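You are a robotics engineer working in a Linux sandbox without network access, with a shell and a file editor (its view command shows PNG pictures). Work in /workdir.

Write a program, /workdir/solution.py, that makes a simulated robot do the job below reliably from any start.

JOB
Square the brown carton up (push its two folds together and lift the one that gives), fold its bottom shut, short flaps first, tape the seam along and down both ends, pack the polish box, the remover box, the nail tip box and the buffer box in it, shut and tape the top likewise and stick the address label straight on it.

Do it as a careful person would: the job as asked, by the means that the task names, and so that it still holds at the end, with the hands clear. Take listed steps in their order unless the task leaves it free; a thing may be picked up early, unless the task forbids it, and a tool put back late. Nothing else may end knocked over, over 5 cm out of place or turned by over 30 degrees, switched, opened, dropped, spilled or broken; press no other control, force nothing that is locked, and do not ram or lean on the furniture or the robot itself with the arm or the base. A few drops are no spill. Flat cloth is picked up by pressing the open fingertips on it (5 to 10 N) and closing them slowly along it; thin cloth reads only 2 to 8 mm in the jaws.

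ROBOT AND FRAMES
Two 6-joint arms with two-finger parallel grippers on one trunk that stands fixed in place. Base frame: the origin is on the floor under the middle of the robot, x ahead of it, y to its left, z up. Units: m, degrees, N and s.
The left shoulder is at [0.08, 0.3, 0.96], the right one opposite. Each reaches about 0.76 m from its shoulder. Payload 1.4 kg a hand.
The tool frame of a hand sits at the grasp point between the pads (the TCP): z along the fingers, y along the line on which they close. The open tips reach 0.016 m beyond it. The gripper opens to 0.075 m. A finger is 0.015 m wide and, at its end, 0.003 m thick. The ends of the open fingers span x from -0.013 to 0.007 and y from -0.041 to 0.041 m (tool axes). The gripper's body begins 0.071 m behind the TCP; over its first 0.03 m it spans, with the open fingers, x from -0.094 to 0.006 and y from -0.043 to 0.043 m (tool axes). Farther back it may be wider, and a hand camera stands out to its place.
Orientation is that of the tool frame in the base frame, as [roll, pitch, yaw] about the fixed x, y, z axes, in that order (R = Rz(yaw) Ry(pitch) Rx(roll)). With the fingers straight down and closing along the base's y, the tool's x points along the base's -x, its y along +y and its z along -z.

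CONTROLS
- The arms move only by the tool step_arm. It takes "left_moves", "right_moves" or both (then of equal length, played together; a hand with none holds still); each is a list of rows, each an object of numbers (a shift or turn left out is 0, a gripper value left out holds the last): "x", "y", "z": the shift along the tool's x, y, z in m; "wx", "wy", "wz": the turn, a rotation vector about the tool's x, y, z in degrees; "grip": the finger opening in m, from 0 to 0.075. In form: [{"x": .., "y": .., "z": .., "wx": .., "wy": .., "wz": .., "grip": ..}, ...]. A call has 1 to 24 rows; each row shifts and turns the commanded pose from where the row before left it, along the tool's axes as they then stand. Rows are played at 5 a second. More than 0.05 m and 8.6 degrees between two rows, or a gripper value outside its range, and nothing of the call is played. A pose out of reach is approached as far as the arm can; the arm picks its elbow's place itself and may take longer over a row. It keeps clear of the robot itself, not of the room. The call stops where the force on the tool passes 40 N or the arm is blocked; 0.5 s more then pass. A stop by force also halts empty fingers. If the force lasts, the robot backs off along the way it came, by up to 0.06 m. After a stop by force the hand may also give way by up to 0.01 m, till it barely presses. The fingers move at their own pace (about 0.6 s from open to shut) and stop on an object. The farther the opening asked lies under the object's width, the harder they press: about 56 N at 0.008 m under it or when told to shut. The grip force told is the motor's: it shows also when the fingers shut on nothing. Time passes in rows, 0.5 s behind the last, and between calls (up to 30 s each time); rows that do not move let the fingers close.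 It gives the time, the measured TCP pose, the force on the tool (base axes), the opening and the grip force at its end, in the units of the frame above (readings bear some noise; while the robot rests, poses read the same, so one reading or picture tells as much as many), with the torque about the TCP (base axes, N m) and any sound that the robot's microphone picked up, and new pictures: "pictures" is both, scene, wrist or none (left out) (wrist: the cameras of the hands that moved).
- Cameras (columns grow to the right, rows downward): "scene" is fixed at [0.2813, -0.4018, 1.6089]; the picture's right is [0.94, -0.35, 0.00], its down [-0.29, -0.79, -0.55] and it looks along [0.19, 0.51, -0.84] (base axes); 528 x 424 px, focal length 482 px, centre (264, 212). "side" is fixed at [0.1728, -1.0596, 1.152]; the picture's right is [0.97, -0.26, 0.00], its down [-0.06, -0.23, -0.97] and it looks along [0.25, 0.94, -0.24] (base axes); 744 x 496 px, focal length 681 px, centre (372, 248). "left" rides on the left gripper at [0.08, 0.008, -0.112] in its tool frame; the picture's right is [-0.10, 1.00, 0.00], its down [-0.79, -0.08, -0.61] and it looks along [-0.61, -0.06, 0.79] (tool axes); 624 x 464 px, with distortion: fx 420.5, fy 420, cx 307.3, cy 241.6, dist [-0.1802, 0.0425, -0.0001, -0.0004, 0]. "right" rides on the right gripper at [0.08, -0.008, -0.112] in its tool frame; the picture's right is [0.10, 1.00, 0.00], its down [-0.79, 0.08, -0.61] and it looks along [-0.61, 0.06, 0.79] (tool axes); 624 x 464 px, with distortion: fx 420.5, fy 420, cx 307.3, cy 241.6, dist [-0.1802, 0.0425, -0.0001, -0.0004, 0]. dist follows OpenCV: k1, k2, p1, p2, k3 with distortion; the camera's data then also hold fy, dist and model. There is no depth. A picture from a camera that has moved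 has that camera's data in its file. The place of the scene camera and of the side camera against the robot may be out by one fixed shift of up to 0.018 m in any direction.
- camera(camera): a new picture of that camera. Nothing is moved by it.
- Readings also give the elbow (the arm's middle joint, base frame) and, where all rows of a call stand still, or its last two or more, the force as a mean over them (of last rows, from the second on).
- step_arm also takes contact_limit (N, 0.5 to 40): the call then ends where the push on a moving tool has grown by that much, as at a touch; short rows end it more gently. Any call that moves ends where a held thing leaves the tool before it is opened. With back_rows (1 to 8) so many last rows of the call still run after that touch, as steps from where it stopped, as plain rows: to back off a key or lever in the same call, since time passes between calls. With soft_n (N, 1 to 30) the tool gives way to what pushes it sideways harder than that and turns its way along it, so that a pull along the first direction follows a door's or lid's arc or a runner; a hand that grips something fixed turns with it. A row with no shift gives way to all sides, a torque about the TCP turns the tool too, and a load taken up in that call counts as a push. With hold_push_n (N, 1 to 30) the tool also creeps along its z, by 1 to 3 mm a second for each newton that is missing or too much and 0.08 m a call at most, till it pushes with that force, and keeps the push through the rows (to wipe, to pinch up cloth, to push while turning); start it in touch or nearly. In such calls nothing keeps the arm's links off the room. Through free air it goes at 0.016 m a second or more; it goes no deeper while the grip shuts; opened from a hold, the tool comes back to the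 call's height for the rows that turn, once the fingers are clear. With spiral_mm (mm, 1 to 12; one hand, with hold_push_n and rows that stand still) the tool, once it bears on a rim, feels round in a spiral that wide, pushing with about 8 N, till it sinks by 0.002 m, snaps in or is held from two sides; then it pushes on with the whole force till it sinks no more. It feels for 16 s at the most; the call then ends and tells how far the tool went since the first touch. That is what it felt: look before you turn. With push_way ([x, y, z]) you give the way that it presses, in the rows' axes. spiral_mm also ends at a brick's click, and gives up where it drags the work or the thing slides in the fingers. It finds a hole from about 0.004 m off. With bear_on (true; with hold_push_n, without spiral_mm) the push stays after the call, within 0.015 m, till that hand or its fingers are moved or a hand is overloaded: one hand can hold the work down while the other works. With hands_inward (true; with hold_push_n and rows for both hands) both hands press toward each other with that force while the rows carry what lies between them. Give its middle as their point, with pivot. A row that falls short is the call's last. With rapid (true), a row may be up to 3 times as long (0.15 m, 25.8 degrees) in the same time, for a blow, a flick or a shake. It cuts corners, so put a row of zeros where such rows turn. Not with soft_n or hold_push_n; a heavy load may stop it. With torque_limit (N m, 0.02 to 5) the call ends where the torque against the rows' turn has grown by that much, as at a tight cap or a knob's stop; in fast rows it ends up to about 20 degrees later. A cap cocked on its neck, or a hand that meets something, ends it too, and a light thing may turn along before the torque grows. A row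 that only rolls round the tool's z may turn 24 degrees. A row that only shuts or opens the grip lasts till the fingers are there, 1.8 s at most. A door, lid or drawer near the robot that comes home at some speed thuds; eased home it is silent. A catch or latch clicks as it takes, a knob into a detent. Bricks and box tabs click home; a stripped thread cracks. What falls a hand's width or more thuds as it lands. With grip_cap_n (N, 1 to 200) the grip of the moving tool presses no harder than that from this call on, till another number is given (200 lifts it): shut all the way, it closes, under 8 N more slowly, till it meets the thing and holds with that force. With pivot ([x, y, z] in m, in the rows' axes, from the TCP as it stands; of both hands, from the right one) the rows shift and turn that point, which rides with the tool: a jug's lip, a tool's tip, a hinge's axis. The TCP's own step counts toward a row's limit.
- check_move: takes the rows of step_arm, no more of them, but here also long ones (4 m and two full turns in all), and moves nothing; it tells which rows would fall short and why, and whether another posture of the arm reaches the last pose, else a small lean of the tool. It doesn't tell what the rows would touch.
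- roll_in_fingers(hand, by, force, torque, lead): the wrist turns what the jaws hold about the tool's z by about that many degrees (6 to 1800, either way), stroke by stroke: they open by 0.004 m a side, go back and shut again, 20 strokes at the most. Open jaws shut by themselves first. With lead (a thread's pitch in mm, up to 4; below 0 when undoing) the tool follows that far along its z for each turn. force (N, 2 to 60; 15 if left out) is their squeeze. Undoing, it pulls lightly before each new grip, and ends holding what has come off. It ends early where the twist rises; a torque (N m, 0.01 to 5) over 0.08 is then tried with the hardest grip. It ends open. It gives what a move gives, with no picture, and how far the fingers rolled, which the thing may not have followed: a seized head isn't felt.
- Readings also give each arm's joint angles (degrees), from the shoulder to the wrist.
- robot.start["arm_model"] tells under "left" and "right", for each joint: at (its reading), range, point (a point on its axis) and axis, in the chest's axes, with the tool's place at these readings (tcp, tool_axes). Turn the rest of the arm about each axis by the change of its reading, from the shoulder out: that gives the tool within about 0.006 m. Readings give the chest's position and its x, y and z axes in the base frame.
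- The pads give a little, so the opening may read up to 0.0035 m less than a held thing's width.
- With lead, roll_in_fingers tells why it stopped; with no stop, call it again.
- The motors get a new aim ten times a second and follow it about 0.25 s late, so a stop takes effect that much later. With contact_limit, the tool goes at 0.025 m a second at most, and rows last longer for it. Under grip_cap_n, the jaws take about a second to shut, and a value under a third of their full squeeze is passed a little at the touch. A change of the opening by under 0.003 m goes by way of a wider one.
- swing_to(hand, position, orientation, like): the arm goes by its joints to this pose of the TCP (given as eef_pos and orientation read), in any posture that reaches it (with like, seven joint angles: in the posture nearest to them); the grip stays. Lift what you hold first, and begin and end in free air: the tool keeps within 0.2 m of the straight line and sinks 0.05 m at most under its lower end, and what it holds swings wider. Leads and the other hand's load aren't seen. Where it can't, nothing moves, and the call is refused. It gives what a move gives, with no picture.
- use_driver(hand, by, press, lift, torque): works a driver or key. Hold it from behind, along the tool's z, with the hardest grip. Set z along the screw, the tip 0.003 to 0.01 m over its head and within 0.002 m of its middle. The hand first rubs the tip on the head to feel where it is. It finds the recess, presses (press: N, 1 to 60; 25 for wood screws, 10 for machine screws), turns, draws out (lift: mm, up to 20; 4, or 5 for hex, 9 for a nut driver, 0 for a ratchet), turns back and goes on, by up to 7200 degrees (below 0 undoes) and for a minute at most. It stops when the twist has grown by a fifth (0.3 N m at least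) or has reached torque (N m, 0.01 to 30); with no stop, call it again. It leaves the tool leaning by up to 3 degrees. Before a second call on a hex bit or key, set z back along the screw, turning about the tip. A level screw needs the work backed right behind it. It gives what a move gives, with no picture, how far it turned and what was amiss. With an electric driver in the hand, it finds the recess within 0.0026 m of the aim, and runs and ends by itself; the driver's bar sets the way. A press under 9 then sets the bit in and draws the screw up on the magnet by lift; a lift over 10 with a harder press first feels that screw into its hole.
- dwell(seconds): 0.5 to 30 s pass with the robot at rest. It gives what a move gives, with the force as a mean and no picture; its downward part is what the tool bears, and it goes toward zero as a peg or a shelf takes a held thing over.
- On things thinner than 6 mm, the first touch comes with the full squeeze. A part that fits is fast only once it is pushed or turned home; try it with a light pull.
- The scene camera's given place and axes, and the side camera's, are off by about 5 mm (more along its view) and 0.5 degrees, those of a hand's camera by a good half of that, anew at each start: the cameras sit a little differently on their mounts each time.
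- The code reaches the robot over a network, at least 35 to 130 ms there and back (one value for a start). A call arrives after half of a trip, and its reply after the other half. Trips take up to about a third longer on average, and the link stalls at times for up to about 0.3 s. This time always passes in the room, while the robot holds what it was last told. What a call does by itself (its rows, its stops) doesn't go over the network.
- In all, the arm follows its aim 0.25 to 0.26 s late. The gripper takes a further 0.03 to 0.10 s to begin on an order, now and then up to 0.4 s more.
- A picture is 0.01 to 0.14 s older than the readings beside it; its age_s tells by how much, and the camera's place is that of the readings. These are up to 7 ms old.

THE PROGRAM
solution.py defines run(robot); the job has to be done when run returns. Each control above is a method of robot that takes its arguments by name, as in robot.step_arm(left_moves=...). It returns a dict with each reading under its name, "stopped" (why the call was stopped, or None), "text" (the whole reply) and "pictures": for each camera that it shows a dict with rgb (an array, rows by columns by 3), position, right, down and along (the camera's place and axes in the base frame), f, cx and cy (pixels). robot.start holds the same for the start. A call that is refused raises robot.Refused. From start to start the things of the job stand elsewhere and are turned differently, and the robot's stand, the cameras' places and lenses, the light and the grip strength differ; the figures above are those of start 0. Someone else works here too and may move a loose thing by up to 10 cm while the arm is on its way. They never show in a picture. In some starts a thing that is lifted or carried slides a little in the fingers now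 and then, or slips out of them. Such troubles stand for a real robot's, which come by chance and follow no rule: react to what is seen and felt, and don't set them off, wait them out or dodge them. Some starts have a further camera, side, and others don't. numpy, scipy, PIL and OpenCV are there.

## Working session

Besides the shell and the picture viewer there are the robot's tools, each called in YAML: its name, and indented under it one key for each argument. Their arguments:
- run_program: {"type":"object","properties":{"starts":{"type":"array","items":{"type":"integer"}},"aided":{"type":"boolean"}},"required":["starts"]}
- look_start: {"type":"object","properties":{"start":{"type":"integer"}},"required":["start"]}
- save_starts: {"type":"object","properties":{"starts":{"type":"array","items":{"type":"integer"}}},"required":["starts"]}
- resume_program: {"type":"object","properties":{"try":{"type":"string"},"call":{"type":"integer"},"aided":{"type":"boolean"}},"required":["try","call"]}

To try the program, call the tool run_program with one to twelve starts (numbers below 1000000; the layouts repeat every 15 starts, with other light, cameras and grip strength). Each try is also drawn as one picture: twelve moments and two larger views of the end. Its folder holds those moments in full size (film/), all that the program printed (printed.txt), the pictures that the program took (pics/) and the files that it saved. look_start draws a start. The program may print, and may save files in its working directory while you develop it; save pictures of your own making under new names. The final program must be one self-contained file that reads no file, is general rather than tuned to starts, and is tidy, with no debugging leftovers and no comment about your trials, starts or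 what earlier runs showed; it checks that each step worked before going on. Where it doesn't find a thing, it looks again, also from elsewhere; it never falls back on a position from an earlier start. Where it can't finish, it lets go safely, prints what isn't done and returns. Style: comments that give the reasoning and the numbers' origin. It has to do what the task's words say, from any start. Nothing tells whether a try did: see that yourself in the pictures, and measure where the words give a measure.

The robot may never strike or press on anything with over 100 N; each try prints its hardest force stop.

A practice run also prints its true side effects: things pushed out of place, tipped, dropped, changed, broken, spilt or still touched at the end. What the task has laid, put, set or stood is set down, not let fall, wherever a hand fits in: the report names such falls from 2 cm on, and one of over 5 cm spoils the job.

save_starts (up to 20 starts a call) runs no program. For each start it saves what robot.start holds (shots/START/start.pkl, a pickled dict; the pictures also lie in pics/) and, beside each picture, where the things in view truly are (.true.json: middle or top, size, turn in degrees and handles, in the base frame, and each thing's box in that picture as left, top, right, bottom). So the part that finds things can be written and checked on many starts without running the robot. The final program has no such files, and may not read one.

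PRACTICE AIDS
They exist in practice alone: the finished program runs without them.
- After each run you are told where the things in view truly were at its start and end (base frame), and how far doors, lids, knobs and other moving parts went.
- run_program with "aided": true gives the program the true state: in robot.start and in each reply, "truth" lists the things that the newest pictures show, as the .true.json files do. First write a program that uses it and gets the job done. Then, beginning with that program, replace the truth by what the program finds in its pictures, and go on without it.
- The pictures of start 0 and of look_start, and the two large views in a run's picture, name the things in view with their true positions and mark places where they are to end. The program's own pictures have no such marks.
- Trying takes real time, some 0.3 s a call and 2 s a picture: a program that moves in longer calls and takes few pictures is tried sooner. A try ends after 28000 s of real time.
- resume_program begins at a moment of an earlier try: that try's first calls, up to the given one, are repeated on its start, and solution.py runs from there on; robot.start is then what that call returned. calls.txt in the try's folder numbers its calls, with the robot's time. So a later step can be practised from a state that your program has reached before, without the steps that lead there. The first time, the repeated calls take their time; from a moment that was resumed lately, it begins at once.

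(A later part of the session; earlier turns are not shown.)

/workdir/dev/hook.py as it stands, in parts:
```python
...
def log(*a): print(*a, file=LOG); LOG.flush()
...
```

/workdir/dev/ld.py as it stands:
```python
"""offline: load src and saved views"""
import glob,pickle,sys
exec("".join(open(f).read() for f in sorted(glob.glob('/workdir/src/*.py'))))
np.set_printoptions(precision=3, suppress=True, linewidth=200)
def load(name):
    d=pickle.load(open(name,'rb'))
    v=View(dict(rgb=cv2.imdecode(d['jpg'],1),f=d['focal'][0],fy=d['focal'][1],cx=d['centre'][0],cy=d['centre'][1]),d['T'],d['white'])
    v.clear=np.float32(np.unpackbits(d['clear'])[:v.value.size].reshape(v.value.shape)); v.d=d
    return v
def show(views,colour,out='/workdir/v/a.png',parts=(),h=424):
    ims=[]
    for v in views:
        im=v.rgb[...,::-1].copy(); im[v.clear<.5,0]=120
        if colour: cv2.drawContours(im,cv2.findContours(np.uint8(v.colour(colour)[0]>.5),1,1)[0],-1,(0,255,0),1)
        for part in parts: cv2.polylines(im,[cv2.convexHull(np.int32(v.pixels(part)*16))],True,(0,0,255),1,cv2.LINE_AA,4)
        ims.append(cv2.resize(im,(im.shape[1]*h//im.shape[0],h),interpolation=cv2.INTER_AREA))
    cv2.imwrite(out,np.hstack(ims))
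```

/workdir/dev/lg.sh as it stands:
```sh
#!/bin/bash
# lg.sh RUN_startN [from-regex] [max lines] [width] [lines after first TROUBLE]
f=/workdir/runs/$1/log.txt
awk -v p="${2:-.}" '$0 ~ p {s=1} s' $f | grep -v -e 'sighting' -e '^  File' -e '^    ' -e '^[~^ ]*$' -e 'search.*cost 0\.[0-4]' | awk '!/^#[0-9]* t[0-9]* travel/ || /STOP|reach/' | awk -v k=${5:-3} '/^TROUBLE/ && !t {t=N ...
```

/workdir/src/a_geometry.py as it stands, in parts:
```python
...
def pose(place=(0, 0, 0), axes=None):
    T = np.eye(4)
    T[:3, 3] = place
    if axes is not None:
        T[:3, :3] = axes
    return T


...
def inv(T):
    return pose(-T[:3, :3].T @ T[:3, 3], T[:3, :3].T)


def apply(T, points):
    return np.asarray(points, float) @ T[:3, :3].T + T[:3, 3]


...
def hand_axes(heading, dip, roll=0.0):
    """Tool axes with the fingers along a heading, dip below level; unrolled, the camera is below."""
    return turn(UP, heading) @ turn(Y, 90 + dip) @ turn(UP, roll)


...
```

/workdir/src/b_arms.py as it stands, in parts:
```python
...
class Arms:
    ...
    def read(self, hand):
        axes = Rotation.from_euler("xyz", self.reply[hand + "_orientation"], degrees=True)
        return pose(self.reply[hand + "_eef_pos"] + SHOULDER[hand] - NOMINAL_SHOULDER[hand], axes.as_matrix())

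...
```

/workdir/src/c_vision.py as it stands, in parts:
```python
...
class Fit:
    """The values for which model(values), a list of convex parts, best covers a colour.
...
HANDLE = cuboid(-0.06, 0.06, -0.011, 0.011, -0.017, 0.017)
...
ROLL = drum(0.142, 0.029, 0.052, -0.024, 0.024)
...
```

```bash
cd /workdir; python3 - <<'E'
exec(open('/workdir/dev/ld.py').read())
ims=[]
for s in (5,8,10):
    n=[int(l.split()[0][1:]) for l in open('runs/071_start%d/log.txt'%s) if 'take_gun' in l and l[0]=='#'][-1]
    v=load('runs/071_start%d/view%03d_right.pkl'%(s,n+1)); hand=v.d['at']['right']
    held=lambda x:pose((x[0],0,x[1]),hand_axes(0,x[2]))
    for col,parts in (('red',(HANDLE,)),('tape',(ROLL,))):
        f=Fit([v],col,lambda x:[apply(hand@inv(held(x)),p) for p in parts],(-.01,.01,-52),(.006,.006,6)); print(col,f.values,f.match)
    show([v],'red','v/b.png',[apply(hand@inv(held((-.014,.0105,-46))),p) for p in (HANDLE,ROLL)],h=330); ims.append(cv2.imread('v/b.png'))
cv2.imwrite('v/a.png',np.hstack(ims))
E
```

```text
red [ -0.023  -0.003 -43.413] 0.9940050364444002
tape [ -0.01   0.01 -52.  ] 0.0
red [ -0.02   -0.003 -41.397] 0.9752926342623569
tape [ -0.01   0.01 -52.  ] 0.0
red [ -0.014  -0.002 -42.551] 0.9241050395762049
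tape [ -0.01   0.01 -52.  ] 0.0
```

View /workdir/v/a.png

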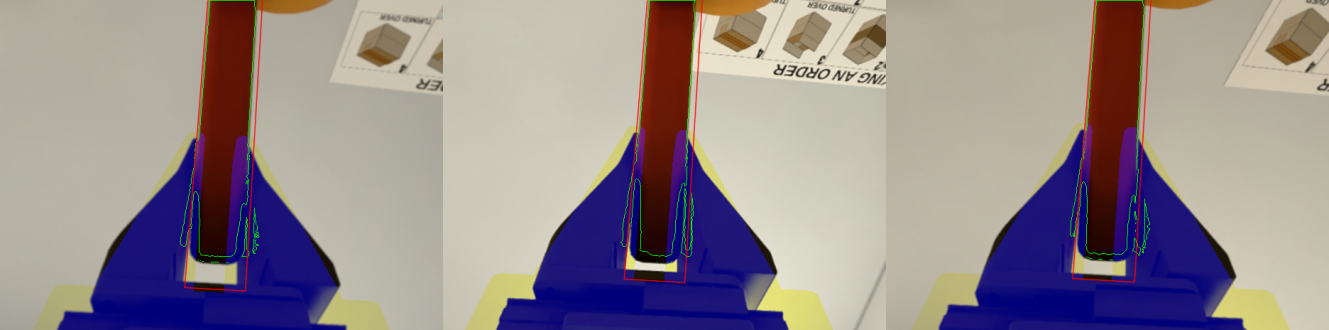

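```bash
cd /workdir; dev/lg.sh 067_start1 '^#29[2-4]' 12 190 1 | grep -v follow; dev/lg.sh 067_start12 'measure_hold' 75 200 | grep -v -e follow -e look_at | sed -E 's/ R\[[^]]*\]//; s/ e\[[^]]*\]//; s/roll:[0-9]+//; s/ w22//; s/ p90//; s/ B90//' | awk '/^#/{printf "\n%s",$0;next}{printf "%s",$0}' | cut -c1-130 | head -34
```

```text
#292 set_down:1792 L[.435 -.03 .765] e[-1 -1 5] F[0 0 8] w50 | C[.493 -.209 .79 ] y-1 p-90 w89 bB90 fB90 lB90 
#293 set_down:1794 L[.435 -.03 .765] e[-1 -1 6] w64 
#294 set_down:1795 L[.435 -.03 .809] w64 | C[.493 -.209 .79 ] y-1 p-90 w89 bB90 fB90 lB90 
 search plan:1767 180 95 0 cost 24.99 !!
 fit59 seek:994 pink m1.00 .440 -.027 -.7 true ([.443, -.029, .757], 179.0)
#299 pick:1773 R[.421 -.024 .768] e[2 2 9] F[0 -3 13] w74 
#300 pick:1774 R[.42 -.024 .767] e[2 2 8] w69 STOP stopped in row 1 (right hand): the force on the tool passed its limit at 40 N (the reading 
#301 pick:1775 R[.42 -.026 .767] e[2 0 8] w75 
TROUBLE pick:1776 the polish box is not between the fingers
#302 back_off:822 L[.357 .353 1.105] w75 R[.422 -.024 .775] e[2 3 8] w75 
 fit38 measure_hold:1630 tape m0.35 -.000 6.9 true (None, None) fit39 measure_hold:1630 tape m0.83 -.001 -.3 true (None, None)
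#162   roller off [-1 0 1] true [-2 -4 0] 
#163  | C[.362 -.082 .864] y-17 w89 heard: rip roller off [-1 -2 -2] true [-3 -3 0] 
#164  | C[.362 -.082 .864] y-17 w89  roller off [-1 -4 -7] true [-6 -4 0] 
#165  heard: rip roller off [-2 0 -5] true [-5 1 -1] 
#166  heard: rip roller off [-1 -1 -6] true [-4 -1 0] 
#167  heard: rip roller off [ 0 0 -6] true [-3 0 -1] 
#168  heard: rip roller off [ 2 -1 -6] true [-1 0 0] 
#169  F[0 0 -4]  roller off [ 7 -32 -30] true [ 5 -32 -25] 
#170  F[0 1 -5] 
#171 lay_tape:1715 F[0 0 -4] 
#172   roller off [0 0 1] true [-1 -2 4] 
#173  F[-1 -4 -4]  roller off [-2 5 7] true [-5 0 7] 
#174  F[-1 -3 -5] heard: rip roller off [-1 8 5] true [-3 1 3] 
#175  F[-1 -3 -5] heard: rip roller off [-2 8 1] true [-4 1 -1] 
#176  F[0 -2 -6] heard: rip roller off [-1 9 0] true [-4 0 -3] 
#177  
#178 lay_tape:1717 F[-1 -1 -5]  search steady:1693 .0645 .0518 -98.2 25.6 cost .73
#179 steady:1695 L[.383 -.024 .942] w52 | C[.362 -.078 .864] y-17 w89  fit40 fit_carton:870 card m0.99 .367 -.078 -16.7 .7 .8 true
#184 steady:1698 L[.296 -.117 .911] F[-2 3 17] | C[.365 -.078 .864] y-16 w89 
#185 lay_tape:1720 F[0 0 -5] | C[.365 -.079 .864] y-17 w89 heard: snap
#186  F[0 -1 -4]  roller off [0 0 0] true [-4 -5 -1] 
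#187  heard: rip roller off [-1 -3 -1] true [-6 -7 -2] 
#188  F[-1 -2 5]  roller off [ 0 -5 -4] true [-4 -6 -1] 
#189  F[-1 0 4] heard: rip roller off [ 4 -2 -3] true [ 0 -4 -2] 
#190  F[0 -2 4] heard: rip roller off [ 4 -3 -3] true [ 0 -4 -2] 
#191  F[0 -1 5] heard: rip roller off [ 2 0 -3] true [ 0 -1 -1] 
#192  F[0 -1 4] heard: rip roller off [ 1 0 -3] true [-2 -3 -1] 
#193  F[0 -2 4] heard: rip roller off [ 1 0 -2] true [-1 0 -1] 
#194  | C[.365 -.079 .864] y-16 w89 heard: rip roller off [-11 6 -6] true [-17 8 -5] 
#195  F[0 0 -5] | C[.365 -.079 .864] y-16 w89 
#196 lay_tape:1724 F[-2 -3 -7] heard: snap
#197   roller off [-1 1 2] true [-4 1 0] 
#198  F[2 5 -3]  roller off [ 0 -1 -2] true [-6 3 -3] 
```

```bash
cd /workdir && ls && wc -l src/*.py
```

```text
__pycache__
dev
pics
runs
shots
solution.py
src
src_067
start0
v
   268 src/a_geometry.py
   130 src/b_arms.py
   306 src/c_vision.py
   369 src/d_bench.py
   294 src/e_square.py
   146 src/f_close.py
   254 src/g_tape.py
   115 src/h_pack.py
   140 src/i_label.py
    44 src/z_run.py
  2066 total
```

```bash
cd /workdir && cat src/g_tape.py
```

```text
    # ----- taping

    def close_in(self, name, plan, find, grip):
        """Travel to the stance that plan() gives first, until the thing is seen from there where expected."""
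        for _ in range(5):
            stance, *chosen = plan()
            self.travel(stance, grip)
            before = self.places[name]
            find(before[:3, 3], 0.16, self.eyes.views(*stance))
            if distance(before, self.places[name]) < 0.015:
                return chosen
        raise Trouble(f"the {name} does not keep still")

    def plan_swing(self, gun, hold):
        """The right hand's way as it lifts the handle round the nose, and turns itself, till it has that hold."""
        blocks, angle = self.blocks("gun", "gun board"), -atan(hold[2, 2], hold[0, 2])

        def swinging(tilt, dip):
            T = gun @ tip_pose(NOSE + turn(Y, tilt) @ (apply(hold, TIP) - NOSE), hand_axes(0, dip))
            return {"right": pushing("right", T, GUN_WEIGHT * (0.3 + 0.25 * cos(tilt)) * UP)}

        def way(dip, tilt, count=4):
            return [swinging(*both) for both in np.linspace((0, dip), (tilt, tilt + angle), count)]

        return way(*search(lambda *how: self.strain(way(*how), blocks, Blocks(self.carton.parts()), 0.03),
                           (65, 45, 95), (72, 62, 76)), 16)

    def take_gun(self, angle):
        """The gun lies on its side and the wrist can't turn it upright: it has to swivel between the fingers.

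        So the handle is lifted in a light grip, round the nose, until it is at that angle to the fingers.
        """
        arms, hold = self.arms, gun_hold(angle)

        def plan():
            return {"right": shifted(self.plan_swing(self.places["gun"], hold)[0]["right"], (-0.03, 0, 0.09))},

        for _ in range(5):
            last = self.places["gun"]
            self.close_in("gun", plan, self.find_gun, {"right": 0.07})
            if "gun's place" not in self.places or distance(last, self.places["gun"]) > 0.02:
                self.places["gun's place"] = self.places["gun"]  # it goes back to where it was put, by whomever
            way = self.plan_swing(self.places["gun"], hold)
            arms.move({"right": shifted(way[0]["right"], 0.05 * UP)}, {"right": shifted(way[0]["right"], -0.002 * UP)}, rest=1)
            arms.shut("right", force=10)
            if self.has_gun():
                arms.move(*way, speed=0.07, rest=3)
                arms.shut("right")
                self.bear_gun(hold)
                arms.move({"right": shifted(arms.at("right"), 0.04 * UP)})
            if self.has_gun():
                del self.things["gun"]
                return
            self.seek_gun()
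        raise Trouble("the gun does not stay between the fingers")

    def has_gun(self):
        return 0.015 < self.arms.opening("right") < 0.028  # its handle is 0.022 thick

    def seek_gun(self):
        """Take the empty hand up from wherever the gun was let go, and see where that lies."""
        arms = self.arms
        arms.load.pop("right", None)
        arms.move({"right": arms.at("right")}, grip={"right": 0.05}, rest=3)
        arms.move({"right": shifted(arms.at("right"), (-0.03, 0, 0.09))}, speed=0.1, rest=2, grip={"right": 0.07})
        self.find_gun(self.places["gun's place"][:3, 3], 0.25, self.eyes.views("right"))

    def bear_gun(self, hold):
        self.hold = hold
        self.arms.load["right"] = apply(inv(hold), GUN_POINTS), GUN_WEIGHT, apply(inv(hold), GUN_MIDDLE)

    def put_gun_back(self):
        """Stand it on its nose where it lay and let the handle down the way it was lifted; then push it straight."""
        arms, home = self.arms, self.places["gun's place"]
        if "right" in arms.load:
            load = arms.load.pop("right")
            way = self.plan_swing(home @ pose(0.018 * X), self.hold)  # the nose is dragged back by about that much
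            arms.load["right"] = load
            self.travel({"right": shifted(way[-1]["right"], 0.04 * UP)})
            if self.has_gun():
                arms.move({"right": shifted(way[-1]["right"], -0.005 * UP)}, speed=0.04, rest=2)
                del arms.load["right"]
                arms.move(way[-1], rest=1)
                arms.shut("right", force=10)
                arms.move(*way[::-1], {"right": shifted(way[0]["right"], -0.005 * UP)}, speed=0.07, rest=2)
                arms.shut("right")
            self.seek_gun()
        for _ in range(2):
            off = inv(home @ pose(GUN_MIDDLE)) @ self.places["gun"] @ pose(GUN_MIDDLE)
            if distance(off, pose()) < 0.03 and abs(yaw_of(off)) < 15:
                return
            start, goal = (self.plan_swing(gun, self.hold)[0]["right"] for gun in (self.places["gun"], home))
            self.travel({"right": shifted(start, 0.06 * UP)}, {"right": 0.07})
            arms.move({"right": shifted(start, -0.002 * UP)}, rest=1)
            arms.shut("right")
            arms.move(*[{"right": shifted(T, lift * UP)} for T, lift in ((start, 0.02), (goal, 0.02), (goal, -0.005))], rest=2)
            self.seek_gun()

    def rolling(self, *where, **how):
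        return rolling(self.carton, self.hold, *where, **how)

    def steadying(self, x, y, heading, dip, force=0.0, off=0.0):
        """The left hand's shut fingers on top of the carton."""
        T = self.carton.rim @ tip_pose((x, y, CARD + off), hand_axes(heading, dip), APEX)
        return {"left": pushing("left", T, -force * UP, APEX)}

    def plan_taping(self):
        """The gun's angle to the fingers, and its tilt at both ends of each stretch of tape."""
        blocks, carton = self.blocks("gun"), Blocks(self.carton.parts())

        def tilt_at(angle, along, wish):
            self.bear_gun(gun_hold(angle))
            costs = {tilt: self.strain([self.rolling(along, tilt, off=off) for off in (0, 0.02)], blocks, carton)
                     + ((tilt - wish[0]) / 60) ** 2 for tilt in np.linspace(*wish[1:], 9)}
            del self.arms.load["right"]
            return min((cost, tilt) for tilt, cost in costs.items())

        plans = {angle: np.array([[tilt_at(angle, *end) for end in zip(*stretch)] for stretch in zip(STRETCHES, TILTS)])
                 for angle in range(-44, -61, -4)}
        angle = min(plans, key=lambda angle: plans[angle][..., 0].sum())
        return angle, plans[angle][..., 1]

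    def measure_hold(self, tilt):
        """Show the roller to the left camera, which looks along the seam, to see how the gun lies in the fingers."""
        for cameras in (("left", *self.eyes.fixed), ("left",)):
            self.travel(self.rolling(-0.07, tilt, off=0.012 + 0.01 * len(cameras)))
            hand, hold = self.arms.at("right"), self.hold

            def held(x):
                """The hand sags under the gun, which has also swivelled by an unknown angle."""
                return shifted(hold, x[0] * vec(cos(tilt), -sin(tilt), 0)) @ pose(axes=turn(Y, x[1]))

            views = self.eyes.views(*cameras)
            for view in views:
                view.hide(self.carton.parts(), 0.004)
            fit = Fit(views, "tape", lambda x: [apply(hand @ inv(held(x)), part) for part in (ROLL, LEAD)], (0, 0), (0.004, 6))
            if fit.match > 0.3:
                self.bear_gun(held(fit.values))

    def roll(self, stretch, tilts, attempt):
        """Roll along a stretch until the tape is heard to come off; each further pass lies a little elsewhere."""
        arms, (start, end), before = self.arms, STRETCHES[stretch], self.arms.rips
        force, wanted = (8, 2) if abs(start) < END else (5.5, 1)  # it sticks from about 4 N
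        farther = math.copysign(0.006 * attempt, end - start)

        def at(share, force=0.0, off=0.0, trim=(0.0, 0.0)):
            return self.rolling(start + share * (end - start), np.interp(share, (0, 1), tilts), force, off, *trim)

        def roller(T):
            return apply(inv(self.carton.rim) @ T @ inv(self.hold), ROLLER)

        ahead = (roller(at(1)["right"]) - roller(at(0)["right"])) / (end - start)
        for aside in (0, 0.008, -0.008, 0.017, -0.017):
            aim = trim = vec(aside, farther)
            shares = np.linspace(0, 1, round(abs(end - start) / 0.02) + 1)
            for share, push, off in [(0, 0, 0.012), (0, force / 2, 0)] + [(share, force + attempt, 0) for share in shares]:
                arms.move(at(share, push, off, trim), speed=0.04, rest=1)
                error = roller(at(share, 0, off, aim)["right"]) - roller(arms.at("right"))
                SPY.gun(self, at(share, 0, off, aim))
                if not self.has_gun():
                    raise Trouble("the gun slipped out of the fingers")
                if np.linalg.norm(error) > 0.028:  # it slipped over an edge
                    break
                trim = aim + np.clip(trim - aim + 0.6 * vec(error[0], error @ ahead), -0.012, 0.012)
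            arms.move(at(share, off=0.004, trim=trim), at(share, off=0.015), rest=1)
            if arms.rips - before >= wanted - attempt:
                return
        if stretch == 2:
            raise Trouble("no tape comes onto the seam")

    def bare_stretches(self):
        """The stretches that are seen to lack tape somewhere. Tape is richer in colour than the card beside it."""
        yaw = yaw_of(self.carton.spot)
        views = self.look_at(self.carton.rim[:3, 3], {hand: yaw - 75 * s for hand, s in SIDE.items()}, away=0.38)
        self.see_carton(views)
        carton, bare = self.carton, set()
        for view, s, stretches in zip(views, SIDE.values(), ((1, 0), (2, 3))):
            self.fit_carton([view], shift=0.004)  # takes up this view's own error
            for along in (*np.linspace(0, END - 0.007, 16), *(END + np.linspace(0.013, 0.037, 5))):
                y, z = s * min(along, END), CARD - max(0.0, along - END)
                points = apply(self.carton.rim, [[(side * x, y, z) for x in np.linspace(*band, 8) for side in (1, -1)]
                                                 for band in ((0.004, 0.016), (0.036, 0.06))])
                clear = view.sample(view.clear, points) > 0.9
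                if clear.any(axis=1).all():
                    on, beside = (np.median(row[use]) for row, use in zip(view.sample(view.saturation, points), clear))
                    if on < beside + (0.15 if along < END else 0.07):
                        log("   bare %.3f %.2f %.2f" % (s * along, on, beside))
                        bare.add(stretches[int(along > END)])
            self.carton = carton
        return bare

    def steady(self, stances):
        """The left hand moves over to bear on the carton beside the seam, clear of the gun in these stances."""
        arms, blocks, carton = self.arms, self.blocks(), Blocks(self.carton.parts())

        def cost(*how):
            return self.strain([self.steadying(*how) | stance for stance in stances], blocks, carton)

        how = min((search(cost, (x, x - 0.006, x + 0.006), (0.03, -0.06, 0.08), (heading, heading - 35, heading + 35), (25, 12, 45))
                   for x, heading in ((-0.06, -25), (0.06, -130))), key=lambda how: cost(*how))
        arms.move({"left": shifted(arms.at("left"), 0.03 * UP)})
        self.travel(self.steadying(*how, off=0.025), {"left": 0.0})
        self.fit_carton(self.eyes.views("left", "scene"), shift=0.006)
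        arms.move(self.steadying(*how), self.steadying(*how, 17), speed=0.04, rest=1)

    def lay_tape(self, bare, attempt):
        """Two strips that overlap in the middle: the first has to hold the flaps before the left hand can leave them."""
        arms = self.arms
        views = self.look_at(self.carton.frame[:3, 3], {"right": yaw_of(self.carton.spot) + 75}, away=0.38)
        self.fit_carton(views + self.eyes.views("scene"), shift=0.015)
        angle, tilts = self.plan_taping()
        self.take_gun(angle)
        self.measure_hold(tilts[2, 1])

        def over(*ends, off=0.022):
            return [self.rolling(STRETCHES[stretch][end], tilts[stretch, end], off=off) for stretch, end in ends]

        if 2 in bare:
            self.roll(2, tilts[2], attempt)
        if 3 in bare:
            arms.move(*over((2, 1), (3, 1)))
            self.roll(3, tilts[3], attempt)
        arms.move(*over((2, 1), off=0.03))
        if bare & {0, 1}:
            self.steady(over((1, 0), (1, 1), (0, 0), off=0.0))
            arms.move(*over((1, 0)), speed=0.1)
            if 1 in bare:
                self.roll(1, tilts[1], attempt)
            if 0 in bare:  # last, since this push may shift the carton
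                arms.move(*over((1, 1), (0, 1)))
                self.roll(0, tilts[0], attempt)
            arms.move(*over((1, 1), (1, 0)), *over((2, 1), off=0.04), speed=0.1)

    def tape_seam(self):
        bare = set(range(len(STRETCHES)))
        for attempt in range(4):
            if attempt:
                self.travel(self.steadying(0, 0.055, -90, 45, off=0.025), {"left": 0.052})
                self.arms.move(self.steadying(0, 0.055, -90, 45), self.steadying(0, 0.055, -90, 45, 16))
            for slips in range(4):
                try:
                    self.lay_tape(bare, attempt)
                    break
                except Trouble:
                    if self.has_gun() or "gun" in self.things or slips == 3:
                        raise
                    self.seek_gun()
            self.arms.move({"left": self.arms.at("left")}, {"left": shifted(self.arms.at("left"), 0.03 * UP)})
            self.put_gun_back()
            bare = self.bare_stretches()
            if not bare:
                return
        raise Trouble("the tape has gaps")
```

```bash
cd /workdir && cat src/b_arms.py
```

```text
def pushing(hand, T, force, point=TIP):
    """The aim beyond T with which the soft arm, held up at T, exerts a force there."""
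    q = posture(hand, T)
    return chain(hand, q + give(hand, q, force, point))[0] if np.any(force) else T


class Trouble(Exception):
    """A step did not work."""


class Arms:
    """Moves the hands. A stance is a dict of true tool poses by hand; a hand left out holds still."""

    def __init__(self, robot):
        SHOULDER.update(NOMINAL_SHOULDER)
        self.robot, self.reply = robot, robot.start
        self.offset = {hand: np.zeros(6) for hand in SIDE}  # true less read joint angles
        self.aim = {hand: self.read(hand) for hand in SIDE}  # rows count from the last aim
        self.rips = 0  # how often tape was heard coming off its roll
        self.load = {}  # by hand: points round what it holds, their weight and where that acts

    def correct(self, hand, offset):
        shift = misplacement(hand, offset)
        self.offset[hand], self.aim[hand] = offset, shifted(self.aim[hand], shift)
        SHOULDER[hand] = NOMINAL_SHOULDER[hand] + shift

    def read(self, hand):
        axes = Rotation.from_euler("xyz", self.reply[hand + "_orientation"], degrees=True)
        return pose(self.reply[hand + "_eef_pos"] + SHOULDER[hand] - NOMINAL_SHOULDER[hand], axes.as_matrix())

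    def joints(self, hand):
        return joints_for(hand, self.read(hand)) + self.offset[hand]

    def at(self, hand):
        return chain(hand, self.joints(hand))[0]

    def tip(self, hand, frame):
        return apply(inv(frame) @ self.at(hand), TIP)

    def opening(self, hand):
        return self.reply[hand + "_gripper_width"]

    def order(self, hand, T):
        """The aim, as the robot reads poses, that brings the tool truly to T or as near as it can.

        An aim beyond reach would be cut short unseen, and later rows would count from elsewhere.
        """
        q = posture(hand, T)
        if hand in self.load:
            _, weight, middle = self.load[hand]
            q = q + give(hand, q, weight * UP, middle)
        return chain(hand, posture(hand, chain(hand, q - self.offset[hand])[0]))[0]

    def move(self, *stances, speed=0.06, rest=0, grip=None):
        """Go straight from stance to stance, set the openings in grip and rest for some rows."""
        last = {hand: self.aim[hand] for stance in (*stances, grip or {}) for hand in stance}
        aims = []
        for stance in stances:
            goal = {**last, **{hand: self.order(hand, T) for hand, T in stance.items()}}
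            aims += self.between(last, goal, speed)
            last = goal
        aims += [last] * rest
        while aims:
            aims = self.between({hand: self.aim[hand] for hand in last}, aims[0], 0.25) + aims[1:]
            aims = aims[self.play(aims[:24], grip or {}):]

    def settle(self, stance):
        """A free hand that rests far off its aim has lost count of that aim: count anew from where it is."""
        for hand, T in stance.items():
            aim = self.order(hand, self.at(hand))
            if distance(aim, self.aim[hand]) > (0.02 if hand in self.load else 0.006):
                self.aim[hand] = aim
                self.move({hand: T}, rest=1)

    @staticmethod
    def between(start, goal, speed):
        """One aim a row, at five rows a second and within a row's limits."""
        shift, angle = min(speed / 5, 0.049), min(2 + 30 * speed, 8.5)
        count = max(math.ceil(max(distance(start[hand], T) / shift,
                                  np.linalg.norm(twist(start[hand], T)) / angle, 1) - 1e-6)
                    for hand, T in goal.items())
        return [{hand: blend(start[hand], T, i / count) for hand, T in goal.items()}
                for i in range(1, count + 1)]

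    def play(self, aims, grip):
        """Play one call's worth of aims; gives how many of them are done with."""
        moves = {}
        for hand in aims[0]:
            rows = []
            for aim in aims:
                step = [*(inv(self.aim[hand]) @ aim[hand])[:3, 3], *twist(self.aim[hand], aim[hand])]
                rows.append({key: round(float(value), 6)
                             for key, value in zip(("x", "y", "z", "wx", "wy", "wz"), step)})
                self.aim[hand] = aim[hand]
            if hand in grip:
                rows[0]["grip"] = float(grip[hand])
            moves[hand + "_moves"] = rows
        self.reply = self.robot.step_arm(**moves)
        self.rips += len(re.findall(r"\brip\b", self.reply["text"]))
        why = self.reply["stopped"]
        for hand in aims[0]:
            if why:  # a stop resets the aim
                self.aim[hand] = self.read(hand)
            elif hand + " hand out of reach" in self.reply["text"]:  # the aim stayed behind
                self.aim[hand] = self.order(hand, self.at(hand))
            if self.reply[hand + "_joint angles"][3] < LOWEST[2] - 12:
                self.unlock_elbow(hand)
        if not why:
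            return len(aims)
        row = re.search(r"row (\d+)", why)
        if "held thing left" in why and row:
            return int(row.group(1))  # a flap that slides off a finger; real loads are checked later
        raise Trouble(why)

    def unlock_elbow(self, hand):
        """An elbow that has come straight does not come back by rows."""
        q = posture(hand, self.read(hand))
        T = chain(hand, q)[0]
        self.reply = self.robot.swing_to(
            hand=hand, like=np.insert(q, 2, 0).tolist(),
            position=(T[:3, 3] - SHOULDER[hand] + NOMINAL_SHOULDER[hand]).tolist(),
            orientation=Rotation.from_matrix(T[:3, :3]).as_euler("xyz", degrees=True).tolist())
        self.aim[hand] = T

    def shut(self, *hands, force=200):
        """Shut the fingers with at most that force; gives the opening that the first hand comes to."""
        self.reply = self.robot.step_arm(grip_cap_n=force, **{hand + "_moves": [{"grip": 0.0}] * 4 for hand in hands})
        return self.opening(hands[0])
```

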